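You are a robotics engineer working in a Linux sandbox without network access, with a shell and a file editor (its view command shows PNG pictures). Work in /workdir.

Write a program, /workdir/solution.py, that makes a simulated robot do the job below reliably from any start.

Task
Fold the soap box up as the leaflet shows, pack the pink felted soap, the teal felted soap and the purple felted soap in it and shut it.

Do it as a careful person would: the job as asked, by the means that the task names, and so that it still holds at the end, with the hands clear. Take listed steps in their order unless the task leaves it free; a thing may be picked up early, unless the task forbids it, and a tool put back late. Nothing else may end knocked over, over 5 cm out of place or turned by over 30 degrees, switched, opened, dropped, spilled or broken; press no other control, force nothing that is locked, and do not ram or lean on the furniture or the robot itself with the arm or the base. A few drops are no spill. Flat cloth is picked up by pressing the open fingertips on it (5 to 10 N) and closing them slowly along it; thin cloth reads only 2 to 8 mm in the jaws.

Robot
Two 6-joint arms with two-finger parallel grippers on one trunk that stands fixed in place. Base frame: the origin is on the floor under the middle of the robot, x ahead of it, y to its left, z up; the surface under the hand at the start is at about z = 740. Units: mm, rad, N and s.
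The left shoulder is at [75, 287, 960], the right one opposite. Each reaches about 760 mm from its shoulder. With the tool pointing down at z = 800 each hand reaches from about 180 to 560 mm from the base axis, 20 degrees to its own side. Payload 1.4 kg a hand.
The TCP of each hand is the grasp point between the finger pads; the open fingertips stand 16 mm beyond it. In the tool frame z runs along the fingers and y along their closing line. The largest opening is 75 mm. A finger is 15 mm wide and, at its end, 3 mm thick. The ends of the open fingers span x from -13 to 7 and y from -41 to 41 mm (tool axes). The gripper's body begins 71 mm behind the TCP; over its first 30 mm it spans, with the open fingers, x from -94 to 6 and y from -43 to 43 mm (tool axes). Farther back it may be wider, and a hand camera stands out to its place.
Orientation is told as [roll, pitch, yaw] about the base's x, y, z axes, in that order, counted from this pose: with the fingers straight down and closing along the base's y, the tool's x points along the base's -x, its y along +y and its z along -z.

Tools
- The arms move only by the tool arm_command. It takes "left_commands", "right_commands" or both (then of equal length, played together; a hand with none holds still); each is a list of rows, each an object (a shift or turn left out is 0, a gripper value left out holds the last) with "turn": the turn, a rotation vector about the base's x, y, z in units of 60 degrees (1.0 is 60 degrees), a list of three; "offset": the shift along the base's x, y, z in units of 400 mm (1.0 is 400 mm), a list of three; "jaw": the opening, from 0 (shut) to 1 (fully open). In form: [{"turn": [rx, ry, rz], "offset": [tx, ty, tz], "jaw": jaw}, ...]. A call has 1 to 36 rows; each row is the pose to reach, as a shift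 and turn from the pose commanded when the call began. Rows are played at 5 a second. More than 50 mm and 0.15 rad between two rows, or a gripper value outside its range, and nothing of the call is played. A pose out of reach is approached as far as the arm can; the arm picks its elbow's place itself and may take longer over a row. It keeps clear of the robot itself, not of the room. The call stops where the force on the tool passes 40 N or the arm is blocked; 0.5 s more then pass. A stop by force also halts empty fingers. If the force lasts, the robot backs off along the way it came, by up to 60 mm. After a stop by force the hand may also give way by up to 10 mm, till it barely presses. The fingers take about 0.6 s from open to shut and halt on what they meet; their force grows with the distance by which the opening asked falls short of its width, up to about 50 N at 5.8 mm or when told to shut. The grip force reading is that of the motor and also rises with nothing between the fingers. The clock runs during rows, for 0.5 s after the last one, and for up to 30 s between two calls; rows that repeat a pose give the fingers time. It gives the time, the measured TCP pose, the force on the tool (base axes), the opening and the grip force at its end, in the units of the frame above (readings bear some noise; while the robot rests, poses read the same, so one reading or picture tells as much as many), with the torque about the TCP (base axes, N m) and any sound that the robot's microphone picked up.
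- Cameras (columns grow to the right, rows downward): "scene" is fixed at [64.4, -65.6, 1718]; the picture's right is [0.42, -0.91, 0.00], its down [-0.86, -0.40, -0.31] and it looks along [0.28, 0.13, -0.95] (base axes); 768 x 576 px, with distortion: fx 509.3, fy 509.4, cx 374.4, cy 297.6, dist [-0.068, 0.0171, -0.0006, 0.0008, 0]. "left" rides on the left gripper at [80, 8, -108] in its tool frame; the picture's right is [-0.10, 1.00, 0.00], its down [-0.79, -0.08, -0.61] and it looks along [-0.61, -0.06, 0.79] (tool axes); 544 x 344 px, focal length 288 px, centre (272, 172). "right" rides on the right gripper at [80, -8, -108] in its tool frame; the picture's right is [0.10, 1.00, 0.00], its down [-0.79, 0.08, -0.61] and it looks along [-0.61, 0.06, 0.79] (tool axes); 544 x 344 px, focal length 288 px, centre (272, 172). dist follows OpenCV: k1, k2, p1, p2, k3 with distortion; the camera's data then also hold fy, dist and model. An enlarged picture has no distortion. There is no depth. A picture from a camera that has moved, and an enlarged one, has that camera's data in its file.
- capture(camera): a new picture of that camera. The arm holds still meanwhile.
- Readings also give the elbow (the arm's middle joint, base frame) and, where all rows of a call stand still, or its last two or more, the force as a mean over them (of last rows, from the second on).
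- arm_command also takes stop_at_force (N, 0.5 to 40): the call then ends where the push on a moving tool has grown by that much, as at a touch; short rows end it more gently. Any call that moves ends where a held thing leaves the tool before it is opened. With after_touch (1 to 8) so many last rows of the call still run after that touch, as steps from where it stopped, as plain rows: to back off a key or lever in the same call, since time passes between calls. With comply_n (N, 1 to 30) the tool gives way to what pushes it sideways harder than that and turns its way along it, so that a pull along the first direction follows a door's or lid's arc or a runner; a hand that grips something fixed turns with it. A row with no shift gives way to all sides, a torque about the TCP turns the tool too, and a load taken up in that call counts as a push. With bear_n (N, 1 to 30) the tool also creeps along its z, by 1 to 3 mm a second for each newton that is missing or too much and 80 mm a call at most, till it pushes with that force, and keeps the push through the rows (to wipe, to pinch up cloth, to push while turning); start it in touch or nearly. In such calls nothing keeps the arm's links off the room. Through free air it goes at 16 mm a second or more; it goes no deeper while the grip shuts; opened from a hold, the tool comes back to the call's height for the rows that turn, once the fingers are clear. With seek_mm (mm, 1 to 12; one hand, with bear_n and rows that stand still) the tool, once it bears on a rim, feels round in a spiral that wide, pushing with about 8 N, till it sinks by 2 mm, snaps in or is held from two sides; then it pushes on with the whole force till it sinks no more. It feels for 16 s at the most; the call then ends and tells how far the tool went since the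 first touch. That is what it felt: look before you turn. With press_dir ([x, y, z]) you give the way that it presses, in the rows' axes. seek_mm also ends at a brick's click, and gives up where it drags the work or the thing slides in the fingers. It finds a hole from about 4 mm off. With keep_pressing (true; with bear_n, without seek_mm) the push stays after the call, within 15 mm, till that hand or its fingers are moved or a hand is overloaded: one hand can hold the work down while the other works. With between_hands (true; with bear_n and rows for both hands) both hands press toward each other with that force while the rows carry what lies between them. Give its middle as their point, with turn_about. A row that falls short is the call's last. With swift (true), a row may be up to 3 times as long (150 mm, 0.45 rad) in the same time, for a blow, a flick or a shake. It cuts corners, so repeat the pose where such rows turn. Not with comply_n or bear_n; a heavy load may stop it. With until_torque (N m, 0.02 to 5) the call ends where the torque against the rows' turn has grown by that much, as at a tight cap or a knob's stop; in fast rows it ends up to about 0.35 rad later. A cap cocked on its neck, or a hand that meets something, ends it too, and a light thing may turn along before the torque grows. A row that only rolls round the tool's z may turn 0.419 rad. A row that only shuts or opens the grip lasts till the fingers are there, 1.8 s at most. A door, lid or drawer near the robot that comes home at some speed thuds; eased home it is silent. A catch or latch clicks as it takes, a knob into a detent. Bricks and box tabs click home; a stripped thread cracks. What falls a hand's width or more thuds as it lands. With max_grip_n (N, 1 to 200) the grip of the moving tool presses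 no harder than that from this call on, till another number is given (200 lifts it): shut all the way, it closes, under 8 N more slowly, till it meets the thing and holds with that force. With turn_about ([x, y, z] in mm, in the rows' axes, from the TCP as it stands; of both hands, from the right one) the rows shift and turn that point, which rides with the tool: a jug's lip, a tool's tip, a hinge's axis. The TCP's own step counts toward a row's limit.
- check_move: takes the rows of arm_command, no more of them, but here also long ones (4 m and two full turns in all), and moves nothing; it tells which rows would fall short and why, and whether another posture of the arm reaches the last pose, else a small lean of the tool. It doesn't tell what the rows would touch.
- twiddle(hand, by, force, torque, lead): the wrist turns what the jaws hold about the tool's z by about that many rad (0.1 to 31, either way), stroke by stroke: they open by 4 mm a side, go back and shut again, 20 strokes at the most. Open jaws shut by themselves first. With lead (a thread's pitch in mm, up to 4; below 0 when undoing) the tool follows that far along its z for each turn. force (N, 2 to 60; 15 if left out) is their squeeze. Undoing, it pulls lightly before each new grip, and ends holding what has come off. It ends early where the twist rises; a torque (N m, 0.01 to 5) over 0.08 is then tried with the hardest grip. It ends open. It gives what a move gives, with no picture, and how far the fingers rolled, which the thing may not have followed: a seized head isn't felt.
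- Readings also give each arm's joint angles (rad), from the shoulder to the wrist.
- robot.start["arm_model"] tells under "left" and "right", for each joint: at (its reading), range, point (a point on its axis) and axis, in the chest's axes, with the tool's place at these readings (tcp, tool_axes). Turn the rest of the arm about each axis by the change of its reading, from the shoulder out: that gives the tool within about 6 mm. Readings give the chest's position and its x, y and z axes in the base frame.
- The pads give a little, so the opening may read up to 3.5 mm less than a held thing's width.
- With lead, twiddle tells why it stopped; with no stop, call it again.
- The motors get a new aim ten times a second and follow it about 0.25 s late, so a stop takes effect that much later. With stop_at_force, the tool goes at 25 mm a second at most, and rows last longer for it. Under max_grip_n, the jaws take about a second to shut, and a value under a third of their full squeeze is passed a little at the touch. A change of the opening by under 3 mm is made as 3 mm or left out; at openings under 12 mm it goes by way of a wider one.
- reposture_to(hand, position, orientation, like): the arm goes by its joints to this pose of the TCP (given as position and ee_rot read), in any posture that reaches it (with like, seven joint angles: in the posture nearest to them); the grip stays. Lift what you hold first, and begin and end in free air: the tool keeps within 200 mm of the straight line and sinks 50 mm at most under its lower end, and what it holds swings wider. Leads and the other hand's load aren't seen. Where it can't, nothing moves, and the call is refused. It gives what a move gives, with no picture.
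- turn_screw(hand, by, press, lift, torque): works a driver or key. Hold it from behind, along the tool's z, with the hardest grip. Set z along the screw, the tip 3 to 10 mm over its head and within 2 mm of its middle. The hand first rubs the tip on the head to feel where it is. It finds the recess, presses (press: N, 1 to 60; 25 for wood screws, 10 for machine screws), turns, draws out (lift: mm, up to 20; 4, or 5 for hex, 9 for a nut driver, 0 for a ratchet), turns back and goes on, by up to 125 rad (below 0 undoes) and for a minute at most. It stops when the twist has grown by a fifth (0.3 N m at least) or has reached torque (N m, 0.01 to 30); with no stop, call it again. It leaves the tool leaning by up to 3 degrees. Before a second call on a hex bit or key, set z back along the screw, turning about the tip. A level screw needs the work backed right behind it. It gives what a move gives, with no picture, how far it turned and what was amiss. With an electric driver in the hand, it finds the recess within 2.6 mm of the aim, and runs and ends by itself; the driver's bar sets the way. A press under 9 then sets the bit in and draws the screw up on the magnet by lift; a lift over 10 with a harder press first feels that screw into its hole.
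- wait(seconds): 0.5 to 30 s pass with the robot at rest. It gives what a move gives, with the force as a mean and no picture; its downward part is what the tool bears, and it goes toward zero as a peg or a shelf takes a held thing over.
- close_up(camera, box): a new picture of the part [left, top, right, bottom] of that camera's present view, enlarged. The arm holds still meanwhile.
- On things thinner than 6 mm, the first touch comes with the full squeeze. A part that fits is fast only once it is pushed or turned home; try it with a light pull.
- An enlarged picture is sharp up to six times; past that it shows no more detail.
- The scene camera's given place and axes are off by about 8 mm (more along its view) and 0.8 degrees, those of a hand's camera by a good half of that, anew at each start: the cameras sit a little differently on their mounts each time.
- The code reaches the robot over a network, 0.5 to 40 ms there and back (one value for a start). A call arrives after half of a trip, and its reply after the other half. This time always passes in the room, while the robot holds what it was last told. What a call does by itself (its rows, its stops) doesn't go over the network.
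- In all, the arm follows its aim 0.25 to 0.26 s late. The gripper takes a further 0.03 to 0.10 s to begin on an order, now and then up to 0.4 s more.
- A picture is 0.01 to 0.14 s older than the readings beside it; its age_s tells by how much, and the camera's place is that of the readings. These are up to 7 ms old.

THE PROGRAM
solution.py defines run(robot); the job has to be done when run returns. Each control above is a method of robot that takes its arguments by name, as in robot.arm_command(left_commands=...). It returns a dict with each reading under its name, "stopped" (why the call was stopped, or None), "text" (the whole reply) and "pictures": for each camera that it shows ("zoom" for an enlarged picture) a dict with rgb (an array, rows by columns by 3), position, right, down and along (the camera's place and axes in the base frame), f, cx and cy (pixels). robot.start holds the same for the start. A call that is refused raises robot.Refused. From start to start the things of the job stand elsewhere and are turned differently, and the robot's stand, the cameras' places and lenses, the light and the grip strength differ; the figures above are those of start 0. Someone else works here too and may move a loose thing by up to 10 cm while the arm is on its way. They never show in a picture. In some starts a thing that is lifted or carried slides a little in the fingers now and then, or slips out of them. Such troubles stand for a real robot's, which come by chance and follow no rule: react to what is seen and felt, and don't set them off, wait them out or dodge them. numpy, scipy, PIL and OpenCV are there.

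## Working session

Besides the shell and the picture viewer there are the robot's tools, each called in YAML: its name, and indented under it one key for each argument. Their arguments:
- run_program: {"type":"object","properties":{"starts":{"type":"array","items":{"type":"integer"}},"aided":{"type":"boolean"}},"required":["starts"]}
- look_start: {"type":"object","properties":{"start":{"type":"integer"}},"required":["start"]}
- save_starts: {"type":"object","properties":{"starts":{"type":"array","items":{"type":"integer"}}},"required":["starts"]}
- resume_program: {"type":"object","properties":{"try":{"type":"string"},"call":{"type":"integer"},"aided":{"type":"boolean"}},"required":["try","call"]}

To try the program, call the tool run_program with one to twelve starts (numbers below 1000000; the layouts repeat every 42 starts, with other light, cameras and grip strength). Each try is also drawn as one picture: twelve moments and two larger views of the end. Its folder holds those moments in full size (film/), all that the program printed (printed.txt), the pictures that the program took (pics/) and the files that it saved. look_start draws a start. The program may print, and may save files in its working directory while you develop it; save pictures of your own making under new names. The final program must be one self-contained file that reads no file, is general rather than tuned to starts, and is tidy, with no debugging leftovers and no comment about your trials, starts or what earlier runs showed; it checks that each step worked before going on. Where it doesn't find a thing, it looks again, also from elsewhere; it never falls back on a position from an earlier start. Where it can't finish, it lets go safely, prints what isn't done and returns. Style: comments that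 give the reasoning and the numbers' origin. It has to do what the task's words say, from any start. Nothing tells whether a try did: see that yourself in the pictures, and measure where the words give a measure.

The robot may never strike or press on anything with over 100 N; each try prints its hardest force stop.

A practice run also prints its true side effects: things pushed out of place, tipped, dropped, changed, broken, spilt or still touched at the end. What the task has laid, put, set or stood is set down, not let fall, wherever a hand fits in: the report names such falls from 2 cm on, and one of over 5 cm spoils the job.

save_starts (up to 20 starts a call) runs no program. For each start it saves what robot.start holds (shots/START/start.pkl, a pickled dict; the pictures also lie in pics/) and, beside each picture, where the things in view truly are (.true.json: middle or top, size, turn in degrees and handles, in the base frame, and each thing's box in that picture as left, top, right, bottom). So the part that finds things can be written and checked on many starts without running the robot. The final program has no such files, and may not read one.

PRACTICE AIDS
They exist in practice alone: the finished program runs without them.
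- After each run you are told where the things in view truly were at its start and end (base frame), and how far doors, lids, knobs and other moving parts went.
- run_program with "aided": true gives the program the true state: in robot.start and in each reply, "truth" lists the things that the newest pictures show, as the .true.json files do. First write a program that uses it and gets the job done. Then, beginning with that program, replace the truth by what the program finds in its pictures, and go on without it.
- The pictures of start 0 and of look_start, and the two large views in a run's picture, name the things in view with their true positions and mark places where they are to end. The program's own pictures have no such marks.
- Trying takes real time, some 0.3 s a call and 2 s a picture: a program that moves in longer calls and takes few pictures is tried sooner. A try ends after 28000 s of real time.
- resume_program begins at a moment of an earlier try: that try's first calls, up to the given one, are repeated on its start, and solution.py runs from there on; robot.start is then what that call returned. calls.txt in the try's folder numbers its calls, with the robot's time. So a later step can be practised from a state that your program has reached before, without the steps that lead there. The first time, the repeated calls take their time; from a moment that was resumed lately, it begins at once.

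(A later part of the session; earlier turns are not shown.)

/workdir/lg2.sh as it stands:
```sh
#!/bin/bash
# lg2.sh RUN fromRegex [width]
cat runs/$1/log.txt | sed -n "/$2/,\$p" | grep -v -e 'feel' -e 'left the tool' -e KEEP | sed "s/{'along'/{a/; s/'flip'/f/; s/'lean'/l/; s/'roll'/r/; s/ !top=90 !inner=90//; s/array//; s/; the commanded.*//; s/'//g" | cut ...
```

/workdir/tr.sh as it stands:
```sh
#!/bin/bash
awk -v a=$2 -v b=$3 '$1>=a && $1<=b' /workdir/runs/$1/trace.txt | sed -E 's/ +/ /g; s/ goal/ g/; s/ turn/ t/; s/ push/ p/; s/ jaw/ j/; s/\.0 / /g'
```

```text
truly, at the end (base frame, mm): soap box middle [384.0, 128.0, 741.0], turned -4.0 degrees; pink felted soap middle [391.0, 167.0, 754.0], turned -4.0 degrees; soap box inside top [385.0, 129.0, 743.0], turned -4.0 degrees; teal felted soap middle [438.0, -147.0, 762.0], turned 9.0 degrees; purple felted soap middle [363.0, -168.0, 755.0], turned 9.0 degrees; soap box left lid wing middle [320.0, 344.0, 789.0], turned to 98.5 degrees (shut 90.0, open 0.0); soap box lid flap middle [405.0, 420.0, 808.0], turned to 71.6 degrees (shut 90.0, open 0.0); soap box lid middle [399.0, 339.0, 771.0], turned to -0.7 degrees (shut 90.0, open 0.0); soap box left back ear middle [330.0, 215.0, 766.0], turned to 89.7 degrees (shut 90.0, open 0.0); soap box right lid wing middle [484.0, 332.0, 789.0], turned to 82.1 degrees (shut 90.0, open 0.0); soap tray middle [366.0, -253.0, 746.0], turned -1.0 degrees; soap box back wall middle [392.0, 237.0, 747.0], turned to 13.6 degrees (shut 90.0, open 0.0); soap box left side middle [298.0, 134.0, 765.0], turned to 88.6 degrees (shut 90.0, open 0.0); soap box right back ear middle [451.0, 205.0, 766.0], turned to 92.5 degrees (shut 90.0, open 0.0)
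truly, parts that move: soap box left side turns from 90 (shut) to 0 (open) degrees: 0 at the start, 0 to 138.9 on the way, 88.6 at the end; soap box left back ear turns from 90 (shut) to 0 (open) degrees: 0 at the start, -9.2 to 155.5 on the way, 89.7 at the end; soap box left front ear turns from 90 (shut) to 0 (open) degrees: -0 at the start, -9.2 to 160.8 on the way, 89.6 at the end; soap box back wall turns from 90 (shut) to 0 (open) degrees: -0 at the start, -1.4 to 86.7 on the way, 13.6 at the end; soap box front wall turns from 90 (shut) to 0 (open) degrees: -0 at the start, -1.2 to 91.8 on the way, 89.5 at the end; soap box wall top turns from 90 (shut) to 0 (open) degrees: -0 at the start, -0 to 80.2 on the way, 77.9 at the end; soap box inner wall turns from 90 (shut) to 0 (open) degrees: 0 at the start, -0.5 to 124.6 on the way, 101 at the end; soap box left lid wing turns from 90 (shut) to 0 (open) degrees: 0 at the start, 0 to 165.4 on the way, 98.5 at the end

start 13: the program ran to its end; ended at 2080 s after 1173 calls; force stops 0; side effects: soap tray was pushed out of place; picture: runs/099_start13/film.png
truly, at the start (base frame, mm): soap box middle [420.0, 207.0, 741.0], turned 7.0 degrees; pink felted soap middle [362.0, -72.0, 755.0], turned -97.0 degrees; soap box inside top [419.0, 209.0, 743.0], turned 7.0 degrees; teal felted soap middle [446.0, -82.0, 755.0], turned -97.0 degrees; purple felted soap middle [531.0, -92.0, 755.0], turned -97.0 degrees; soap box left side middle [310.0, 193.0, 741.0], turned to 0.0 degrees (shut 90.0, open 0.0); soap box left back ear middle [297.0, 302.0, 741.0], turned to 0.0 degrees (shut 90.0, open 0.0); soap box back wall middle [405.0, 316.0, 741.0], turned to -0.0 degrees (shut 90.0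, open 0.0); soap box left front ear middle [325.0, 81.0, 741.0], turned to -0.0 degrees (shut 90.0, open 0.0); soap box front wall middle [434.0, 97.0, 741.0], turned to -0.0 degrees (shut 90.0, open 0.0); soap box wall top middle [437.0, 71.0, 741.0], turned to -0.0 degrees (shut 90.0, open 0.0); soap box left lid wing middle [292.0, 411.0, 741.0], turned to 0.0 degrees (shut 90.0, open 0.0); soap box right side middle [529.0, 221.0, 741.0], turned to 0.0 degrees (shut 90.0, open 0.0); soap box lid middle [392.0, 420.0, 741.0], turned to 0.0 degrees (shut 90.0, open 0.0); soap box inner wall middle [440.0, 45.0, 741.0], turned to 0.0 degrees (shut 90.0, open 0.0); soap box right back ear middle [515.0, 330.0, 741.0], turned to 0.0 degrees (shut 90.0, open 0.0)
truly, at the end (base frame, mm): soap box middle [278.0, -113.0, 741.0], turned -28.0 degrees; pink felted soap middle [300.0, -82.0, 754.0], turned -28.0 degrees; soap box inside top [279.0, -112.0, 743.0], turned -28.0 degrees; teal felted soap middle [293.0, -162.0, 754.0], turned -116.0 degrees; purple felted soap middle [236.0, -129.0, 754.0], turned -116.0 degrees; soap box wall top middle [239.0, -187.0, 789.0], turned to 78.6 degrees (shut 90.0, open 0.0); soap box front wall middle [237.0, -190.0, 765.0], turned to 89.5 degrees (shut 90.0, open 0.0); soap box inner wall middle [240.0, -184.0, 767.0], turned to 100.4 degrees (shut 90.0, open 0.0); soap tray middle [425.0, -221.0, 746.0], turned -39.0 degrees; soap box right side middle [355.0, -155.0, 765.0], turned to 88.6 degrees (shut 90.0, open 0.0); soap box left lid wing middle [309.0, 112.0, 783.0], turned to 95.0 degrees (shut 90.0, open 0.0); soap box lid flap middle [425.0, 157.0, 791.0], turned to 30.7 degrees (shut 90.0, open 0.0)
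truly, parts that move: soap box left side turns from 90 (shut) to 0 (open) degrees: 0 at the start, 0 to 140 on the way, 88.6 at the end; soap box left back ear turns from 90 (shut) to 0 (open) degrees: 0 at the start, -11.4 to 166.4 on the way, 97.1 at the end; soap box back wall turns from 90 (shut) to 0 (open) degrees: -0 at the start, -1.5 to 88.7 on the way, 10.6 at the end; soap box left front ear turns from 90 (shut) to 0 (open) degrees: -0 at the start, -11.4 to 147 on the way, 89.6 at the end; soap box front wall turns from 90 (shut) to 0 (open) degrees: -0 at the start, -0.4 to 91.4 on the way, 89.5 at the end; soap box wall top turns from 90 (shut) to 0 (open) degrees: -0 at the start, -0 to 80.3 on the way, 78.6 at the end; soap box left lid wing turns from 90 (shut) to 0 (open) degrees: 0 at the start, 0 to 159.4 on the way, 95 at the end; soap box right side turns from 90 (shut) to 0 (open) degrees: 0 at the start, 0 to 138.5 on the way, 88.6 at the end

start 14: the program ran to its end; ended at 2207 s after 1170 calls; force stops 0; side effects: none; picture: runs/099_start14/film.png
truly, at the start (base frame, mm): soap box middle [487.0, 94.0, 741.0], turned -12.0 degrees; pink felted soap middle [407.0, -402.0, 755.0], turned 6.0 degrees; soap box inside top [488.0, 96.0, 743.0], turned -12.0 degrees; teal felted soap middle [398.0, -317.0, 755.0], turned 6.0 degrees; purple felted soap middle [390.0, -232.0, 755.0], turned 6.0 degrees; soap tray middle [398.0, -317.0, 746.0], turned 6.0 degrees; soap box left front ear middle [356.0, 8.0, 741.0], turned to -0.0 degrees (shut 90.0, open 0.0); soap box left side middle [380.0, 118.0, 741.0], turned to 0.0 degrees (shut 90.0, open 0.0); soap box inner wall middle [452.0, -66.0, 741.0], turned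 to 0.0 degrees (shut 90.0, open 0.0); soap box wall top middle [458.0, -40.0, 741.0], turned to -0.0 degrees (shut 90.0, open 0.0); soap box left back ear middle [404.0, 225.0, 741.0], turned to 0.0 degrees (shut 90.0, open 0.0); soap box front wall middle [463.0, -14.0, 741.0], turned to -0.0 degrees (shut 90.0, open 0.0); soap box back wall middle [511.0, 202.0, 741.0], turned to -0.0 degrees (shut 90.0, open 0.0); soap box right front ear middle [570.0, -39.0, 741.0], turned to -0.0 degrees (shut 90.0, open 0.0); soap box left lid wing middle [436.0, 329.0, 741.0], turned to 0.0 degrees (shut 90.0, open 0.0); soap box right side middle [595.0, 70.0, 741.0], turned to 0.0 degrees (shut 90.0, open 0.0)
truly, at the end (base frame, mm): soap box middle [380.0, 142.0, 741.0], turned 0.0 degrees; soap tray middle [398.0, -317.0, 746.0], turned 6.0 degrees
truly, parts that move: soap box left front ear turns from 90 (shut) to 0 (open) degrees: -0 at the start, -14.8 to 138.9 on the way, 89.6 at the end; soap box left side turns from 90 (shut) to 0 (open) degrees: 0 at the start, 0 to 141.6 on the way, 89.5 at the end; soap box inner wall turns from 90 (shut) to 0 (open) degrees: 0 at the start, -0.2 to 122.8 on the way, 98.2 at the end; soap box wall top turns from 90 (shut) to 0 (open) degrees: -0 at the start, -0 to 81.2 on the way, 80.8 at the end; soap box left back ear turns from 90 (shut) to 0 (open) degrees: 0 at the start, -14.8 to 167.7 on the way, 92.7 at the end; soap box front wall turns from 90 (shut) to 0 (open) degrees: -0 at the start, -0.1 to 92.1 on the way, 89.5 at the end; soap box back wall turns from 90 (shut) to 0 (open) degrees: -0 at the start, -0.5 to 90.8 on the way, 87.8 at the end; soap box right front ear turns from 90 (shut) to 0 (open) degrees: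 -0 at the start, -5.3 to 141.1 on the way, 89.6 at the end

start 16: the program ran to its end; ended at 2274 s after 1247 calls; force stops 2, the hardest at 40 N; side effects: none; picture: runs/099_start16/film.png
truly, at the start (base frame, mm): soap box middle [538.0, 225.0, 741.0], turned 16.0 degrees; pink felted soap middle [462.0, -111.0, 755.0], turned -96.0 degrees; soap box inside top [538.0, 227.0, 743.0], turned 16.0 degrees; teal felted soap middle [547.0, -120.0, 755.0], turned -96.0 degrees; purple felted soap middle [631.0, -129.0, 755.0], turned -96.0 degrees; soap box left side middle [432.0, 194.0, 741.0], turned to 0.0 degrees (shut 90.0, open 0.0); soap box left back ear middle [402.0, 300.0, 741.0], turned to 0.0 degrees (shut 90.0, open 0.0); soap box left front ear middle [464.0, 86.0, 741.0], turned to -0.0 degrees (shut 90.0, open 0.0); soap box left lid wing middle [381.0, 407.0, 741.0], turned to 0.0 degrees (shut 90.0, open 0.0); soap box back wall middle [508.0, 331.0, 741.0], turned to -0.0 degrees (shut 90.0, open 0.0); soap box front wall middle [569.0, 119.0, 741.0], turned to -0.0 degrees (shut 90.0, open 0.0); napkin basket middle [670.0, -410.0, 765.0], turned -90.0 degrees; soap box wall top middle [576.0, 93.0, 741.0], turned to -0.0 degrees (shut 90.0, open 0.0); soap box lid middle [478.0, 432.0, 741.0], turned to 0.0 degrees (shut 90.0, open 0.0); soap box inner wall middle [584.0, 68.0, 741.0], turned to 0.0 degrees (shut 90.0, open 0.0); soap box right side middle [644.0, 256.0, 741.0], turned to 0.0 degrees (shut 90.0, open 0.0)
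truly, at the end (base frame, mm): soap box middle [293.0, 44.0, 741.0], turned -23.0 degrees; pink felted soap middle [308.0, 78.0, 754.0], turned -26.0 degrees; soap box inside top [294.0, 46.0, 743.0], turned -23.0 degrees; teal felted soap middle [252.0, 30.0, 754.0], turned -110.0 degrees; purple felted soap middle [306.0, 5.0, 754.0], turned -111.0 degrees; soap box left lid wing middle [304.0, 274.0, 774.0], turned to 93.6 degrees (shut 90.0, open 0.0); soap box lid flap middle [416.0, 332.0, 771.0], turned to 19.7 degrees (shut 90.0, open 0.0)
truly, parts that move: soap box left side turns from 90 (shut) to 0 (open) degrees: 0 at the start, 0 to 140.1 on the way, 89.1 at the end; soap box left back ear turns from 90 (shut) to 0 (open) degrees: 0 at the start, -11.6 to 163.5 on the way, 95.1 at the end; soap box left front ear turns from 90 (shut) to 0 (open) degrees: -0 at the start, -11.6 to 144.9 on the way, 89.6 at the end; soap box left lid wing turns from 90 (shut) to 0 (open) degrees: 0 at the start, 0 to 157.4 on the way, 93.6 at the end; soap box back wall turns from 90 (shut) to 0 (open) degrees: -0 at the start, -0.3 to 89.1 on the way, 6.8 at the end; soap box front wall turns from 90 (shut) to 0 (open) degrees: -0 at the start, -0.1 to 91.7 on the way, 89.4 at the end; soap box wall top turns from 90 (shut) to 0 (open) degrees: -0 at the start, -0 to 90 on the way, 88.2 at the end; soap box lid turns from 90 (shut) to 0 (open) degrees: 0 at the start, -2.6 to 8 on the way, -1.1 at the end

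start 18: the program ran to its end; ended at 2237 s after 1250 calls; force stops 0; side effects: napkin basket was pushed out of place; soap tray was pushed out of place; picture: runs/099_start18/film.png
truly, at the start (base frame, mm): soap box middle [376.0, 223.0, 741.0], turned 6.0 degrees; pink felted soap middle [392.0, -99.0, 755.0], turned -94.0 degrees; soap box inside top [376.0, 225.0, 743.0], turned 6.0 degrees; teal felted soap middle [477.0, -104.0, 755.0], turned -94.0 degrees; purple felted soap middle [562.0, -109.0, 755.0], turned -94.0 degrees; soap box left side middle [266.0, 212.0, 741.0], turned to 0.0 degrees (shut 90.0, open 0.0); soap box left back ear middle [255.0, 321.0, 741.0], turned to 0.0 degrees (shut 90.0, open 0.0); soap box back wall middle [365.0, 333.0, 741.0], turned to -0.0 degrees (shut 90.0, open 0.0); soap box front wall middle [387.0, 113.0, 741.0], turned to -0.0 degrees (shut 90.0, open 0.0); soap box left front ear middle [278.0, 100.0, 741.0], turned to -0.0 degrees (shut 90.0, open 0.0); soap box wall top middle [390.0, 87.0, 741.0], turned to -0.0 degrees (shut 90.0, open 0.0); soap box right side middle [486.0, 234.0, 741.0], turned to 0.0 degrees (shut 90.0, open 0.0); soap box inner wall middle [393.0, 60.0, 741.0], turned to 0.0 degrees (shut 90.0, open 0.0); soap box right back ear middle [474.0, 343.0, 741.0], turned to 0.0 degrees (shut 90.0, open 0.0); leaflet middle [601.0, 267.0, 888.0], turned -90.0 degrees; soap box right front ear middle [497.0, 122.0, 741.0], turned to -0.0 degrees (shut 90.0, open 0.0)
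truly, at the end (base frame, mm): soap box middle [293.0, -148.0, 741.0], turned -12.0 degrees; pink felted soap middle [308.0, -107.0, 754.0], turned 168.0 degrees; soap box inside top [293.0, -146.0, 743.0], turned -12.0 degrees; teal felted soap middle [327.0, -187.0, 754.0], turned -103.0 degrees; purple felted soap middle [258.0, -177.0, 754.0], turned 78.0 degrees; soap box wall top middle [275.0, -230.0, 789.0], turned to 79.7 degrees (shut 90.0, open 0.0); soap box front wall middle [274.0, -233.0, 765.0], turned to 89.5 degrees (shut 90.0, open 0.0); soap box inner wall middle [276.0, -226.0, 767.0], turned to 99.3 degrees (shut 90.0, open 0.0); soap tray middle [445.0, -302.0, 746.0], turned -72.0 degrees; soap box left side middle [208.0, -130.0, 765.0], turned to 88.7 degrees (shut 90.0, open 0.0); soap box lid flap middle [358.0, 153.0, 791.0], turned to 31.6 degrees (shut 90.0, open 0.0); soap box right side middle [378.0, -166.0, 765.0], turned to 88.7 degrees (shut 90.0, open 0.0); napkin basket middle [542.0, -506.0, 765.0], turned -72.0 degrees
truly, parts that move: soap box left side turns from 90 (shut) to 0 (open) degrees: 0 at the start, 0 to 140.3 on the way, 88.7 at the end; soap box left back ear turns from 90 (shut) to 0 (open) degrees: 0 at the start, -12.2 to 167.3 on the way, 97.3 at the end; soap box back wall turns from 90 (shut) to 0 (open) degrees: -0 at the start, -0.5 to 89.5 on the way, 10.6 at the end; soap box front wall turns from 90 (shut) to 0 (open) degrees: -0 at the start, -0.6 to 92 on the way, 89.5 at the end; soap box left front ear turns from 90 (shut) to 0 (open) degrees: -0 at the start, -12.2 to 137.8 on the way, 89.6 at the end; soap box wall top turns from 90 (shut) to 0 (open) degrees: -0 at the start, -0 to 80.5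 on the way, 79.7 at the end; soap box right side turns from 90 (shut) to 0 (open) degrees: 0 at the start, 0 to 138.1 on the way, 88.7 at the end; soap box inner wall turns from 90 (shut) to 0 (open) degrees: 0 at the start, -1.3 to 125.3 on the way, 99.3 at the end

start 23: the program ran to its end; ended at 2072 s after 1131 calls; force stops 0; side effects: none; picture: runs/099_start23/film.png
truly, at the start (base frame, mm): soap box middle [373.0, 82.0, 741.0], turned 27.0 degrees; pink felted soap middle [282.0, -200.0, 755.0], turned 174.0 degrees; soap box inside top [372.0, 83.0, 743.0], turned 27.0 degrees; teal felted soap middle [273.0, -284.0, 755.0], turned 174.0 degrees; purple felted soap middle [264.0, -369.0, 755.0], turned 174.0 degrees; soap box left side middle [275.0, 31.0, 741.0], turned to 0.0 degrees (shut 90.0, open 0.0); soap box left back ear middle [225.0, 129.0, 741.0], turned to 0.0 degrees (shut 90.0, open 0.0); soap box left front ear middle [326.0, -69.0, 741.0], turned to -0.0 degrees (shut 90.0, open 0.0); soap box back wall middle [322.0, 180.0, 741.0], turned to -0.0 degrees (shut 90.0, open 0.0); soap tray middle [273.0, -284.0, 746.0], turned 174.0 degrees; soap box front wall middle [423.0, -16.0, 741.0], turned to -0.0 degrees (shut 90.0, open 0.0); soap box wall top middle [436.0, -40.0, 741.0], turned to -0.0 degrees (shut 90.0, open 0.0); soap box left lid wing middle [183.0, 230.0, 741.0], turned to 0.0 degrees (shut 90.0, open 0.0); soap box inner wall middle [448.0, -64.0, 741.0], turned to 0.0 degrees (shut 90.0, open 0.0); soap box right side middle [471.0, 132.0, 741.0], turned to 0.0 degrees (shut 90.0, open 0.0); soap box lid middle [274.0, 273.0, 741.0], turned to 0.0 degrees (shut 90.0, open 0.0)
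truly, at the end (base frame, mm): soap box middle [389.0, 120.0, 741.0], turned -2.0 degrees; soap box inside top [389.0, 122.0, 743.0], turned -2.0 degrees; teal felted soap middle [397.0, 160.0, 754.0], turned -2.0 degrees; soap tray middle [273.0, -285.0, 746.0], turned 174.0 degrees; soap box left back ear middle [332.0, 204.0, 765.0], turned to 92.8 degrees (shut 90.0, open 0.0); soap box back wall middle [392.0, 207.0, 765.0], turned to 87.8 degrees (shut 90.0, open 0.0); napkin basket middle [520.0, -510.0, 765.0], turned -90.0 degrees; soap box left lid wing middle [309.0, 127.0, 769.0], turned to 94.8 degrees (shut 90.0, open 0.0); soap box left side middle [302.0, 123.0, 765.0], turned to 89.5 degrees (shut 90.0, open 0.0); soap box right back ear middle [452.0, 200.0, 765.0], turned to 92.8 degrees (shut 90.0, open 0.0)
truly, parts that move: soap box left side turns from 90 (shut) to 0 (open) degrees: 0 at the start, 0 to 146.2 on the way, 89.5 at the end; soap box left back ear turns from 90 (shut) to 0 (open) degrees: 0 at the start, -27.9 to 168.6 on the way, 92.8 at the end; soap box left front ear turns from 90 (shut) to 0 (open) degrees: -0 at the start, -27.9 to 140.2 on the way, 89.6 at the end; soap box back wall turns from 90 (shut) to 0 (open) degrees: -0 at the start, -1 to 90.7 on the way, 87.8 at the end; soap box front wall turns from 90 (shut) to 0 (open) degrees: -0 at the start, -0.1 to 91.1 on the way, 89.5 at the end; soap box wall top turns from 90 (shut) to 0 (open) degrees: -0 at the start, -0.5 to 80.5 on the way, 78.6 at the end; soap box left lid wing turns from 90 (shut) to 0 (open) degrees: 0 at the start, 0 to 159.7 on the way, 94.8 at the end; soap box inner wall turns from 90 (shut) to 0 (open) degrees: 0 at the start, -1 to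 125.3 on the way, 100.4 at the end

start 24: the program ran to its end; ended at 1995 s after 1077 calls; force stops 0; side effects: soap tray was pushed out of place; picture: runs/099_start24/film.png
truly, at the start (base frame, mm): soap box middle [389.0, 152.0, 741.0], turned 15.0 degrees; pink felted soap middle [295.0, -86.0, 755.0], turned 159.0 degrees; soap box inside top [388.0, 154.0, 743.0], turned 15.0 degrees; teal felted soap middle [265.0, -165.0, 755.0], turned 159.0 degrees; purple felted soap middle [235.0, -244.0, 755.0], turned 159.0 degrees; soap box left side middle [282.0, 124.0, 741.0], turned to 0.0 degrees (shut 90.0, open 0.0); soap box left front ear middle [311.0, 15.0, 741.0], turned to -0.0 degrees (shut 90.0, open 0.0); soap box front wall middle [417.0, 45.0, 741.0], turned to -0.0 degrees (shut 90.0, open 0.0); soap box wall top middle [424.0, 19.0, 741.0], turned to -0.0 degrees (shut 90.0, open 0.0); soap box left back ear middle [255.0, 230.0, 741.0], turned to 0.0 degrees (shut 90.0, open 0.0); soap box back wall middle [361.0, 259.0, 741.0], turned to -0.0 degrees (shut 90.0, open 0.0); soap box inner wall middle [430.0, -6.0, 741.0], turned to 0.0 degrees (shut 90.0, open 0.0); soap tray middle [265.0, -165.0, 746.0], turned 159.0 degrees; soap box right side middle [495.0, 180.0, 741.0], turned to 0.0 degrees (shut 90.0, open 0.0); soap box right front ear middle [524.0, 71.0, 741.0], turned to -0.0 degrees (shut 90.0, open 0.0); leaflet middle [600.0, 202.0, 888.0], turned -84.0 degrees
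truly, at the end (base frame, mm): soap box middle [290.0, -128.0, 749.0], turned -24.0 degrees; pink felted soap middle [262.0, -136.0, 764.0], turned 67.0 degrees; soap box inside top [291.0, -126.0, 751.0], turned -24.0 degrees; teal felted soap middle [323.0, -164.0, 764.0], turned 68.0 degrees; purple felted soap middle [315.0, -90.0, 759.0], turned -23.0 degrees; soap tray middle [189.0, -285.0, 746.0], turned 150.0 degrees; soap box wall top middle [259.0, -201.0, 803.0], turned to 81.1 degrees (shut 90.0, open 0.0); soap box front wall middle [257.0, -206.0, 780.0], turned to 89.4 degrees (shut 90.0, open 0.0); soap box inner wall middle [260.0, -199.0, 781.0], turned to 97.9 degrees (shut 90.0, open 0.0); napkin basket middle [520.0, -410.0, 765.0], turned -90.0 degrees; soap box right side middle [371.0, -161.0, 772.0], turned to 88.8 degrees (shut 90.0, open 0.0); soap box lid flap middle [414.0, 154.0, 791.0], turned to 29.0 degrees (shut 90.0, open 0.0)
truly, parts that move: soap box left side turns from 90 (shut) to 0 (open) degrees: 0 at the start, 0 to 139.9 on the way, 88.7 at the end; soap box left front ear turns from 90 (shut) to 0 (open) degrees: -0 at the start, -11.4 to 138.9 on the way, 89.6 at the end; soap box front wall turns from 90 (shut) to 0 (open) degrees: -0 at the start, -0.1 to 91 on the way, 89.4 at the end; soap box wall top turns from 90 (shut) to 0 (open) degrees: -0 at the start, -0 to 82.9 on the way, 81.1 at the end; soap box left back ear turns from 90 (shut) to 0 (open) degrees: 0 at the start, -11.3 to 165.1 on the way, 96.1 at the end; soap box back wall turns from 90 (shut) to 0 (open) degrees: -0 at the start, -0.8 to 88.5 on the way, 15.1 at the end; soap box inner wall turns from 90 (shut) to 0 (open) degrees: 0 at the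 start, -1.1 to 124.4 on the way, 97.9 at the end; soap box right side turns from 90 (shut) to 0 (open) degrees: 0 at the start, 0 to 145.4 on the way, 88.8 at the end

start 33: the program ran to its end; ended at 2225 s after 1203 calls; force stops 1, the hardest at 40 N; side effects: none; picture: runs/099_start33/film.png
truly, at the start (base frame, mm): soap box middle [429.0, 10.0, 741.0], turned -19.0 degrees; pink felted soap middle [515.0, -318.0, 755.0], turned -89.0 degrees; soap box inside top [429.0, 11.0, 743.0], turned -19.0 degrees; teal felted soap middle [600.0, -316.0, 755.0], turned -89.0 degrees; purple felted soap middle [685.0, -314.0, 755.0], turned -89.0 degrees; soap box left side middle [325.0, 46.0, 741.0], turned to 0.0 degrees (shut 90.0, open 0.0); soap box left front ear middle [288.0, -61.0, 741.0], turned to -0.0 degrees (shut 90.0, open 0.0); soap box front wall middle [393.0, -95.0, 741.0], turned to -0.0 degrees (shut 90.0, open 0.0); soap box left back ear middle [361.0, 149.0, 741.0], turned to 0.0 degrees (shut 90.0, open 0.0); soap box wall top middle [384.0, -120.0, 741.0], turned to -0.0 degrees (shut 90.0, open 0.0); soap box inner wall middle [376.0, -145.0, 741.0], turned to 0.0 degrees (shut 90.0, open 0.0); soap box back wall middle [465.0, 114.0, 741.0], turned to -0.0 degrees (shut 90.0, open 0.0); soap box right side middle [533.0, -26.0, 741.0], turned to 0.0 degrees (shut 90.0, open 0.0); soap box right front ear middle [496.0, -132.0, 741.0], turned to -0.0 degrees (shut 90.0, open 0.0); soap box left lid wing middle [405.0, 249.0, 741.0], turned to 0.0 degrees (shut 90.0, open 0.0); soap box right back ear middle [569.0, 78.0, 741.0], turned to 0.0 degrees (shut 90.0, open 0.0)
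truly, at the end (base frame, mm): soap box middle [400.0, 121.0, 741.0], turned -7.0 degrees; pink felted soap middle [403.0, 163.0, 754.0], turned 175.0 degrees; soap box inside top [400.0, 123.0, 743.0], turned -7.0 degrees; teal felted soap middle [430.0, 91.0, 754.0], turned -99.0 degrees; purple felted soap middle [617.0, -330.0, 755.0], turned -86.0 degrees; soap box left lid wing middle [346.0, 344.0, 777.0], turned to 96.7 degrees (shut 90.0, open 0.0); soap box lid flap middle [435.0, 417.0, 788.0], turned to 74.2 degrees (shut 90.0, open 0.0); soap box lid middle [425.0, 334.0, 759.0], turned to -0.9 degrees (shut 90.0, open 0.0)
truly, parts that move: soap box left side turns from 90 (shut) to 0 (open) degrees: 0 at the start, 0 to 139.8 on the way, 89.1 at the end; soap box left front ear turns from 90 (shut) to 0 (open) degrees: -0 at the start, -11.2 to 145.4 on the way, 89.6 at the end; soap box front wall turns from 90 (shut) to 0 (open) degrees: -0 at the start, -0.5 to 92 on the way, 89.4 at the end; soap box left back ear turns from 90 (shut) to 0 (open) degrees: 0 at the start, -11.2 to 163.2 on the way, 95.2 at the end; soap box wall top turns from 90 (shut) to 0 (open) degrees: -0 at the start, -0 to 89.6 on the way, 87.9 at the end; soap box inner wall turns from 90 (shut) to 0 (open) degrees: 0 at the start, -0.9 to 124 on the way, 91.3 at the end; soap box back wall turns from 90 (shut) to 0 (open) degrees: -0 at the start, -0.4 to 80 on the way, 8.3 at the end; soap box right side turns from 90 (shut) to 0 (open) degrees: 0 at the start, 0 to 139.1 on the way, 89.1 at the end

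start 37: the program ran to its end; ended at 1877 s after 1006 calls; force stops 1, the hardest at 40 N; side effects: none; picture: runs/099_start37/film.png
truly, at the start (base frame, mm): soap box middle [422.0, 200.0, 741.0], turned 9.0 degrees; pink felted soap middle [514.0, -90.0, 755.0], turned 82.0 degrees; soap box inside top [421.0, 202.0, 743.0], turned 9.0 degrees; teal felted soap middle [430.0, -78.0, 755.0], turned 82.0 degrees; purple felted soap middle [346.0, -66.0, 755.0], turned 82.0 degrees; soap box left side middle [313.0, 184.0, 741.0], turned to 0.0 degrees (shut 90.0, open 0.0); soap box left front ear middle [330.0, 73.0, 741.0], turned to -0.0 degrees (shut 90.0, open 0.0); soap box front wall middle [438.0, 91.0, 741.0], turned to -0.0 degrees (shut 90.0, open 0.0); soap box wall top middle [443.0, 65.0, 741.0], turned to -0.0 degrees (shut 90.0, open 0.0); soap box inner wall middle [447.0, 39.0, 741.0], turned to 0.0 degrees (shut 90.0, open 0.0); soap box left back ear middle [296.0, 292.0, 741.0], turned to 0.0 degrees (shut 90.0, open 0.0); soap box back wall middle [405.0, 309.0, 741.0], turned to -0.0 degrees (shut 90.0, open 0.0); soap box right side middle [530.0, 217.0, 741.0], turned to 0.0 degrees (shut 90.0, open 0.0); soap box right front ear middle [547.0, 106.0, 741.0], turned to -0.0 degrees (shut 90.0, open 0.0); leaflet middle [650.0, 205.0, 888.0], turned -91.0 degrees; soap box right back ear middle [514.0, 326.0, 741.0], turned to 0.0 degrees (shut 90.0, open 0.0)
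truly, at the end (base frame, mm): soap box middle [375.0, 199.0, 741.0], turned -4.0 degrees; pink felted soap middle [336.0, 169.0, 754.0], turned 86.0 degrees; soap box inside top [375.0, 201.0, 743.0], turned -4.0 degrees; purple felted soap middle [381.0, 244.0, 754.0], turned 176.0 degrees
truly, parts that move: soap box left side turns from 90 (shut) to 0 (open) degrees: 0 at the start, 0 to 142.1 on the way, 89.5 at the end; soap box left front ear turns from 90 (shut) to 0 (open) degrees: -0 at the start, -17.1 to 147.3 on the way, 89.6 at the end; soap box front wall turns from 90 (shut) to 0 (open) degrees: -0 at the start, -0.1 to 91.2 on the way, 89.5 at the end; soap box wall top turns from 90 (shut) to 0 (open) degrees: -0 at the start, -0 to 81.1 on the way, 80.1 at the end; soap box inner wall turns from 90 (shut) to 0 (open) degrees: 0 at the start, -0.8 to 123.1 on the way, 98.9 at the end; soap box left back ear turns from 90 (shut) to 0 (open) degrees: 0 at the start, -17.1 to 166.7 on the way, 92.2 at the end; soap box back wall turns from 90 (shut) to 0 (open) degrees: -0 at the start, -0.4 to 90.8 on the way, 87.7 at the end; soap box right side turns from 90 (shut) to 0 (open) degrees: 0 at the start, 0 to 141.8 on the way, 89.5 at the end
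```

```bash
cd /workdir; for s in 4 7 10 12 13 14 16 18 23 24 33 37; do echo "== $s"; grep -E "MISHAP|GIVEUP|CRASH|DONE|STEP (6|7|11|12)" runs/099_start$s/log.txt | cut -c1-110 | tr '\n' ';' | sed 's/STEP /S/g; s/MISHAP/M/g'; echo; done
```

```text
== 4
S6 the front wall;S7 the back wall;M 750 a pose is out of reach;M 755 a move was cut short;S11 packing the soaps;M 940 the soaps will not go in;M 1000 the soaps will not go in;M 1060 the soaps will not go in;M 1120 the soaps will not go in;M 1150 a pose is out of reach;GIVEUP a pose is out of reach;
== 7
S6 the front wall;S7 the back wall;M 680 a move was cut short;S11 packing the soaps;M 1060 the teal soap has slipped;M 1078 the teal soap has slipped;S12 shutting the lid;M 1160 the box is not as expected;M 1171 the box is not as expected;M 1174 the box is not as expected;M 1177 the box is not as expected;M 1180 the box is not as expected;GIVEUP the box is not as expected;
== 10
S6 the front wall;M 487 a hand does not get to its place;M 538 a move was cut short;M 573 a move was cut short;M 623 a move was cut short;M 655 a move was cut short;GIVEUP a move was cut short;
== 12
M 76 a move was cut short;M 382 the far panel does not stay up;S6 the front wall;M 626 the top panel does not come off the table;S7 the back wall;M 1253 the far wing panel does not stay up;M 1309 the far wing panel does not stay up;M 1368 the far wing panel does not stay up;S11 packing the soaps;M 1515 the teal soap has slipped;M 1523 a pose is out of reach;M 1535 a pose is out of reach;M 1553 the purple soap has slipped;M 1561 a pose is out of reach;GIVEUP a pose is out of reach;
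== 13
S6 the front wall;M 598 a move was cut short;S7 the back wall;M 794 the near wing panel does not come off the table;S11 packing the soaps;S12 shutting the lid;M 1152 the box is not as expected;M 1163 the box is not as expected;M 1166 the box is not as expected;M 1169 the box is not as expected;M 1172 the box is not as expected;GIVEUP the box is not as expected;
== 14
S6 the front wall;S7 the back wall;S11 packing the soaps;S12 shutting the lid;DONE t 2207.0;
== 16
CRASH Traceback (most recent call last):;M 21 list index out of range;M 221 a move was cut short;M 240 a move was cut short;S6 the front wall;S7 the back wall;S11 packing the soaps;S12 shutting the lid;M 1224 the box is not as expected;M 1238 the box is not as expected;M 1241 the box is not as expected;M 1244 the box is not as expected;M 1247 the box is not as expected;GIVEUP the box is not as expected;
== 18
S6 the front wall;M 537 the top panel does not come off the table;S7 the back wall;S11 packing the soaps;S12 shutting the lid;M 1231 the box is not as expected;M 1241 the box is not as expected;M 1244 the box is not as expected;M 1247 the box is not as expected;M 1250 the box is not as expected;GIVEUP the box is not as expected;
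== 23
S6 the front wall;S7 the back wall;S11 packing the soaps;S12 shutting the lid;DONE t 2072.1;
== 24
S6 the front wall;S7 the back wall;S11 packing the soaps;M 963 a pose is out of reach;M 977 a pose is out of reach;M 995 a pose is out of reach;S12 shutting the lid;M 1057 the box is not as expected;M 1068 the box is not as expected;M 1071 the box is not as expected;M 1074 the box is not as expected;M 1077 the box is not as expected;GIVEUP the box is not as expected;
== 33
M 51 a move was cut short;S6 the front wall;S7 the back wall;S11 packing the soaps;M 1040 a move was cut short;M 1113 a pose is out of reach;M 1170 a pose is out of reach;M 1185 a pose is out of reach;M 1199 a pose is out of reach;GIVEUP a pose is out of reach;
== 37
M 197 a move was cut short;S6 the front wall;S7 the back wall;S11 packing the soaps;S12 shutting the lid;DONE t 1877.4;
```

```bash
cd /workdir && ./lg2.sh 099_start13 'STEP 10' 170 | head -70
```

```text
STEP 10 the flap
plan the lid 14.7 left [{a: 0, f: 1, l: 0, r: 35}, [55, 6.875, 43.875]] {tilt: 30, away: -90, spin: 150}
1047   seen 401 122 -7  0.87 | (404 131 -7) 
1068 lid up (404 131 -7) lid=6 flap=71
1075   seen 401 128 -6 back=5 lid=4 flap=73 0.88 | (404 131 -7) lid=-1
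STEP 11 packing the soaps
  spots (82, ([362., -73.])) (62, array([444., -83.])) (70, array([530., -92.]))
plan the pink soap 18.7 left {f: -1, l: 0, rolls: (0, 0), turned: 180}
  soap pink 80.3 [360. -82.] 82.5 expected [362. -73.] 82.5 [([362.0, -72.0, 755.0], -97.0)]
1087   seen 400 127 -6  0.83 | (404 131 -7) 
  soap pink 72.5 [404.9 169.6] -7.5 expected [404.9 169.6] -6.3 [([409.0, 176.0, 836.0], -6.0)]
  soap pink 82.3 [403.3 167.6] -5.0 expected [404.3 167.6] -6.3 [([409.0, 175.0, 754.0], -7.0)]
  spots (79, ([408., 173.])) (62, array([444., -83.])) (70, array([530., -92.]))
plan the teal soap 18.7 right {f: 1, l: -24, rolls: (0, 0), turned: 0}
  soap teal 64.2 [444. -77.] 85.0 expected [444. -83.] 80.0 [([446.0, -82.0, 755.0], -97.0)]
1108   seen 401 129 -7  0.86 | (404 131 -7) FBE=92
  soap teal 65.1 [424.1  89.5] 87.5 expected [426.1  95.5] 83.4 [([428.0, 90.0, 835.0], -96.0)]
  soap teal 63.1 [431.5 100.7] 85.0 expected [432.5  95.7] 83.4 [([434.0, 96.0, 754.0], -96.0)]
  spots (78, ([407., 173.])) (62, array([429.,  94.])) (70, array([528., -93.]))
plan the purple soap 20.9 right {f: 1, l: -12, rolls: (0, 0), turned: 0}
  soap purple 79.3 [530. -90.] 82.5 expected [528. -93.] 90.0 [([531.0, -92.0, 755.0], -97.0)]
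1133   seen 401 131 -7  0.85 | (404 131 -7) 
  soap purple 72.4 [357.1 102.5] 82.5 expected [357.1 101.5] 83.5 [([360.0, 101.0, 829.0], -96.0)]
  soap purple 74.8 [362.  103.7] 85.0 expected [363.  105.7] 83.5 [([364.0, 104.0, 754.0], -96.0)]
  spots (78, ([406., 173.])) (62, array([429.,  94.])) (69, array([361., 102.]))
STEP 12 shutting the lid
plan the lid 20.2 left {a: 0, f: 1, l: 0, r: 35}
plan the flap 37.0 right {a: 0, f: -1, l: 15, r: 35}
1152   seen 398 144 -15 lid=32 !back=90 !flap=73 0.09 | (276 -117 -27 tilt 19) back=6 flap=38
MISHAP 1152 the box is not as expected
1161   seen 395 153 -12 lid=75 !back=90 !flap=73 0.11 | (278 -113 -28) flap=31
find_box 0.7 [380.  80.] 150
1163   seen 411 123 150 lid=37 !back=90 !flap=73 0.21 | (278 -113 -28) 
MISHAP 1163 the box is not as expected
1164   seen 408 117 150 lid=40 !back=90 !flap=73 0.22 | (278 -113 -28) 
find_box 0.6 [384.  84.] 150
1166   seen 411 122 150 lid=37 !back=90 !flap=73 0.21 | (278 -113 -28) 
MISHAP 1166 the box is not as expected
1167   seen 411 121 150 lid=36 !back=90 !flap=73 0.21 | (278 -113 -28) 
find_box 0.6 [384.  84.] 150
1169   seen 410 120 150 lid=36 !back=90 !flap=73 0.21 | (278 -113 -28) 
MISHAP 1169 the box is not as expected
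1170   seen 411 121 150 lid=36 !back=90 !flap=73 0.21 | (278 -113 -28) 
find_box 0.6 [384.  84.] 150
1172   seen 411 121 150 lid=37 !back=90 !flap=73 0.21 | (278 -113 -28) 
MISHAP 1172 the box is not as expected
GIVEUP the box is not as expected
```

```bash
cd /workdir && ./tr.sh 099_start13 1138 1152 | cut -c1-170; grep -n "TEXT 114\|TEXT 115" runs/099_start13/log.txt; sed -n 1138,1153p runs/099_start13/calls.txt | cut -c1-120; for s in 7 14 16 18 23 24 37; do echo == $s; ./lg2.sh 099_start$s 'STEP 10' 150 | grep -E "lid up|seen.*back=|plan the (lid|flap)|stop|home" | head -8; done
```

```text
1140 set_down r g -35 -30 14 off -1 -2.8 -3.3 t -0.5 0.1 0.3 F 0 0 0 p -0 0.1 0.8 j 0/47.6 20N |11|
1141 set_down r g -35 -30 14 off -0.7 -2.3 -3.8 t -0.3 0.2 0.1 F 0 0 0 p -0.1 0 1 j 57/56.6 0N |2|
1142 set_down r g -35 -30 95 off 0.5 -1.7 -3.5 t -0.5 0.3 0.1 F 0 0 0 p -0.2 0 0.9 j 57/56.6 0N |5|
1147 swing_lid l g 0 273.5 2.1 off 0.1 -2.3 12.1 t -4 -0.7 1 F 0 0 0 p 1.7 -0.5 -2.9 j 0/2 51N |6|
1149 swing_lid l g -0 26.3 72.9 off 3.4 0.5 -4.9 t 0.9 -1.1 -0.4 F 0 -0.9 -2.4 p -1.3 0.6 0 j 0/2 52N |6|
1138 2024.8 s arm_command
1139 2025.5 s arm_command
1140 2026.7 s arm_command
1141 2028.0 s arm_command
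1142 2029.7 s arm_command
1143 2029.8 s capture
1144 2035.0 s arm_command
1145 2035.0 s capture
1146 2040.7 s arm_command
1147 2041.9 s arm_command
1148 2049.6 s arm_command
1149 2053.7 s arm_command
1150 2059.2 s arm_command
1151 2059.2 s close_up
1152 2059.3 s capture
1153 2060.4 s arm_command
== 7
plan the lid 12.0 left [{a: 0, f: 1, l: 0, r: 35}, [55, 6.875, 43.875]] {tilt: 30, away: -90, spin: 150}
968 lid up (407 131 -1) lid=6 flap=72
975   seen 406 127 -1 back=8 lid=0 flap=75 0.87 | (407 131 -1) back=9 lid=-1 flap=74
plan the lid 20.2 left {a: 0, f: 1, l: 0, r: 35}
plan the flap 22.1 right {a: 0, f: -1, l: 15, r: 35}
1160   seen 413 120 -1 lid=32 !back=90 !top=90 !flap=75 !inner=90 0.12 | (309 -122 -20 tilt 18) flap=36
1169   seen 414 132 0 lid=39 !back=90 !top=90 !flap=75 !inner=90 0.05 | (283 169 -158 tilt 170) 
1171   seen 506 -262 23 lid=37 !back=90 !top=90 !flap=75 !inner=90 0.29 | (283 169 -158 tilt 170) 
== 14
plan the lid 14.7 left [{a: 0, f: 1, l: 0, r: 35}, [55, 6.875, 43.875]] {tilt: 30, away: -90, spin: 150}
1060 lid up (379 132 -1) lid=6 flap=71
1067   seen 382 129 -1 back=6 lid=4 flap=74 !inner=90 !top=90 0.92 | (379 131 -1) flap=74
1081   seen 382 131 -1  !inner=90 !top=90 0.87 | (379 131 -1) back=9 lid=-1
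plan the lid 20.2 left {a: 0, f: 1, l: 0, r: 35}
plan the flap 37.0 right {a: 0, f: -1, l: 15, r: 35}
1143   seen 382 128 -1 lid=64 !inner=90 !top=90 0.81 | (380 129 -1) back=91 lid=63
1149 stop [52.5 91.6] [-22.4  91.4] (380 129 -1) lid=70
== 16
plan the lid 14.7 left [{a: 0, f: 1, l: 0, r: 35}, [55, 6.875, 43.875]] {tilt: 30, away: -90, spin: 150}
1096 lid up (390 182 1) lid=6 flap=71
1103   seen 386 183 1 back=5 lid=4 flap=71  0.91 | (390 182 1) lid=-1
1117   seen 385 183 1   0.86 | (390 182 1) back=9
plan the lid 20.2 left {a: 0, f: 1, l: 0, r: 35}
plan the flap 37.0 right {a: 0, f: -1, l: 15, r: 35}
1224   seen 393 143 -9 lid=30 !back=90 !flap=71 0.08 | (281 -127 -23 tilt 18) flap=36
1236   seen 377 111 -2 lid=40 !back=90 !flap=71 0.07 | (293 44 -23) flap=20
== 18
plan the lid 11.9 left [{a: 0, f: 1, l: -15, r: 35}, [55, 6.875, 43.875]] {tilt: 30, away: -90, spin: 210}
1143 lid up (362 123 9) flap=70 lid=6
1150   seen 358 125 9 back=4 lid=5 flap=75 0.82 | (362 123 9) back=9 flap=75 lid=-1
plan the lid 0.3 left {a: 0, f: 1, l: 32, r: 35}
plan the flap 15.6 right {a: 0, f: -1, l: 0, r: 35}
1231   seen 357 108 10 lid=36 !back=90 !flap=75 0.09 | (293 -150 -11 tilt 14) flap=37
1239   seen 365 101 4 lid=68 !back=90 !flap=75 0.05 | (293 -148 -12) flap=32
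1241   seen 349 84 -103 lid=75 !back=90 !flap=75 0.26 | (293 -148 -12) 
== 23
plan the lid 14.3 left [{a: 0, f: 1, l: 0, r: 35}, [55, 6.875, 43.875]] {tilt: 30, away: -90, spin: 150}
904 lid up (389 114 -3) lid=7 flap=71
911   seen 385 111 -3 back=5 lid=3 flap=74 0.88 | (389 114 -3) lid=-1 flap=74
plan the lid 14.7 left [{a: 0, f: 1, l: 0, r: 35}, [55, 6.875, 43.875]] {tilt: 30, away: -90, spin: 150}
935 lid up (389 115 -2) lid=7 flap=71
942   seen 386 113 -3 back=5 lid=2 flap=75 0.88 | (390 116 -3) lid=-1 flap=74
plan the lid 14.7 left [{a: 0, f: 1, l: 0, r: 35}, [55, 6.875, 43.875]] {tilt: 30, away: -90, spin: 150}
966 lid up (389 117 -3) lid=7 flap=71
== 24
plan the lid 9.7 left [{a: 0, f: 1, l: -15, r: 35}, [65, 8.125, 55.125]] {tilt: 42, away: -120, spin: 180}
916 lid up (390 126 -4) back=67 flap=70 lid=7
923   seen 386 122 -4 back=10 lid=5 flap=73 0.86 | (390 126 -4) back=14 flap=74 lid=-1
plan the lid 20.2 left {a: 0, f: 1, l: 0, r: 35}
plan the flap 37.0 right {a: 0, f: -1, l: 15, r: 35}
1057   seen 400 101 -9 lid=34 !top=90 !back=90 !inner=90 !flap=73 0.07 | (290 -129 -22 tilt 18) back=8 flap=37
1066   seen 382 144 -4 lid=79 !top=90 !back=90 !inner=90 !flap=73 0.05 | (290 -128 -24 tilt 5) flap=29
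1068   seen 396 84 -116 lid=73 !top=90 !back=90 !inner=90 !flap=73 0.24 | (290 -128 -24 tilt 5) 
== 37
plan the lid 9.6 left [{a: 0, f: 1, l: 0, r: 35}, [65, 8.125, 55.125]] {tilt: 30, away: -120, spin: 180}
885 lid up (375 199 -5) lid=7 flap=71
892   seen 372 202 -5 back=10 lid=4 flap=75 0.94 | (375 199 -5) 
909   seen 374 201 -5  0.85 | (375 199 -5) back=14 lid=-1
plan the lid 20.2 left {a: 0, f: 1, l: 0, r: 35}
plan the flap 15.2 right {a: 0, f: 1, l: 15, r: 35}
976   seen 368 192 -4 lid=64 0.72 | (374 191 -4) back=91 lid=63 flap=74
984 stop [53.8 94.5] [-21.1  93.9] (374 191 -4) lid=70
```

```bash
cd /workdir && cat pic.py; python3 pic.py 099_start13 1138 1151 1152
```

```text
import sys,glob,cv2,numpy as np,os
# pic.py RUN call... : the pictures taken by these calls (capture/close_up), in a grid
run=sys.argv[1];calls=[l.split() for l in open(f'runs/{run}/calls.txt')]
files=sorted(glob.glob(f'runs/{run}/pics/*.png'),key=lambda f:int(os.path.basename(f).split('_')[0]))
shots=[int(c[0]) for c in calls if c[-1] in('capture','close_up')]
m=dict(zip(shots[::-1],files[::-1]));ims=[]
for n in sys.argv[2:]:
    im=cv2.imread(m[min(m,key=lambda k:abs(k-int(n)))]);ims.append(cv2.resize(im,None,fx=344/im.shape[0],fy=344/im.shape[0],interpolation=cv2.INTER_AREA))
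rows=[np.hstack(ims[i:i+2]) for i in range(0,len(ims),2)];w=max(r.shape[1] for r in rows)
cv2.imwrite('o.png',np.vstack([np.pad(r,((0,0),(0,w-r.shape[1]),(0,0))) for r in rows]))
```

```bash
cd /workdir && for s in 099_start7 099_start14 099_start16 099_start18 099_start23 099_start24 099_start37 098_start1 098_start11 098_start28 098_start14; do echo $s; grep swing_lid runs/$s/trace.txt | head -2 | sed -E 's/ +/ /g'; done; ls runs/099_start13/film; ls runs/099_start13 | tail -20
```

```text
099_start7
1155 swing_lid l goal 0.0 273.5 2.1 off -1.5 -1.8 6.9 turn -2.5 -0.2 0.7 F 0.0 0.0 0.0 push 1.8 -0.7 -2.1 jaw 0/2.0 51N |5|
1157 swing_lid l goal -0.0 26.3 72.9 off 4.9 4.3 -5.9 turn 1.5 -1.7 0.1 F -0.0 -0.9 -2.4 push -1.2 -0.5 -0.3 jaw 0/2.0 51N |5|
099_start14
1138 swing_lid l goal -0.0 273.5 4.1 off -1.7 -1.0 -0.4 turn 0.2 0.2 -0.1 F 0.0 0.0 0.0 push 0.6 -0.0 -0.1 jaw 0/0.0 45N |2|
1140 swing_lid l goal -0.0 26.3 72.9 off -1.6 -2.5 2.4 turn -0.5 0.1 -0.4 F -0.0 -0.9 -2.4 push 0.3 -0.6 -3.1 jaw 0/0.0 44N |5|
099_start16
1219 swing_lid l goal -0.0 273.5 2.1 off -0.6 0.2 6.6 turn -1.6 -0.1 0.7 F 0.0 0.0 0.0 push 1.7 -1.0 -2.1 jaw 0/2.2 60N |5|
1221 swing_lid l goal 0.0 26.3 72.9 off 5.9 2.4 -5.6 turn 1.5 -1.5 0.2 F 0.0 -0.9 -2.4 push -1.7 0.6 0.5 jaw 0/2.2 60N |5|
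099_start18
1226 swing_lid l goal 0.0 273.5 2.6 off -1.7 -5.5 12.4 turn -3.1 0.9 1.6 F 0.0 0.0 0.0 push 0.3 -0.3 -2.8 jaw 0/2.1 57N |7|
1228 swing_lid l goal 0.0 26.3 72.9 off 12.3 0.1 -8.5 turn 0.8 -4.3 -0.6 F -0.0 -0.9 -2.4 push -1.6 0.4 0.3 jaw 0/2.1 57N |4|
099_start23
1097 swing_lid l goal -0.0 273.5 2.1 off -1.1 1.7 3.5 turn -0.8 0.2 0.7 F 0.0 0.0 0.0 push 1.8 -1.3 -1.6 jaw 0/0.0 42N |2|
1099 swing_lid l goal 0.0 26.3 72.9 off -0.3 -3.5 1.5 turn -1.2 0.2 -0.5 F 0.0 -0.9 -2.4 push -0.3 0.5 -2.0 jaw 0/0.0 42N |6|
099_start24
1052 swing_lid l goal -0.0 272.6 19.6 off -0.5 0.2 -2.2 turn 0.6 0.0 -0.2 F 0.0 0.0 0.0 push -0.1 0.1 0.5 jaw 0/2.0 55N |1|
1054 swing_lid l goal 0.0 26.3 72.9 off 6.3 2.8 -5.1 turn 1.9 -1.6 0.5 F -0.0 -0.9 -2.4 push -1.6 0.3 0.1 jaw 0/2.0 55N |4|
099_start37
971 swing_lid l goal -0.0 272.7 19.1 off -2.1 -1.3 -3.1 turn -0.4 0.4 -0.3 F 0.0 0.0 0.0 push 0.2 0.3 0.6 jaw 0/0.0 45N |4|
973 swing_lid l goal 0.0 26.3 72.9 off -1.8 -5.3 2.4 turn -1.4 0.8 -0.1 F -0.0 -0.9 -2.4 push -0.1 0.6 -2.3 jaw 0/0.0 45N |7|
098_start1
1043 swing_lid l goal -0.0 272.9 15.9 off -0.3 -2.1 0.9 turn -0.0 0.1 -0.2 F 0.0 0.0 0.0 push -0.2 0.5 -0.1 jaw 0/0.0 42N |2|
1045 swing_lid l goal 0.0 26.3 72.9 off -1.0 -3.7 2.3 turn -0.5 0.0 -0.3 F -0.0 -0.9 -2.4 push -0.0 0.1 -2.5 jaw 0/0.0 42N |5|
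098_start11
1095 swing_lid l goal -0.0 273.0 15.5 off -1.7 0.1 0.2 turn 0.0 0.2 -0.1 F 0.0 0.0 0.0 push 0.9 -0.4 -0.4 jaw 0/0.0 41N |2|
1097 swing_lid l goal 0.0 26.3 72.9 off -0.6 -3.2 0.8 turn -0.6 0.2 -0.3 F 0.0 -0.9 -2.4 push -0.2 0.3 -2.0 jaw 0/0.0 41N |5|
098_start28
1053 swing_lid l goal 0.0 273.5 2.1 off -1.8 0.3 0.7 turn -0.2 -0.1 0.1 F 0.0 0.0 0.0 push 1.2 -0.6 -0.6 jaw 0/0.0 43N |3|
1055 swing_lid l goal 0.0 26.3 72.9 off -2.3 -4.2 1.5 turn -0.8 0.0 -0.4 F -0.0 -0.9 -2.4 push 0.0 0.5 -2.1 jaw 0/0.0 42N |6|
098_start14
1088 swing_lid l goal 0.0 273.5 3.4 off -1.1 -2.1 2.1 turn -0.5 -0.1 0.1 F 0.0 0.0 0.0 push 0.6 0.1 -0.6 jaw 0/0.0 44N |3|
1090 swing_lid l goal -0.0 26.3 72.9 off -2.0 -3.9 0.9 turn -0.6 0.5 -0.5 F 0.0 -0.9 -2.4 push -0.1 0.7 -1.8 jaw 0/0.0 44N |6|
00_0s.png
01_77s.png
02_169s.png
03_318s.png
04_618s.png
05_853s.png
06_1116s.png
07_1526s.png
08_1923s.png
09_2002s.png
10_2077s.png
11_2080s.png
v0960.pkl
v0983.pkl
v1009.pkl
v1024.pkl
v1027.pkl
v1044.pkl
v1047.pkl
v1075.pkl
v1087.pkl
v1108.pkl
v1133.pkl
v1152.pkl
v1161.pkl
v1163.pkl
v1164.pkl
v1166.pkl
v1167.pkl
v1169.pkl
v1170.pkl
v1172.pkl
```

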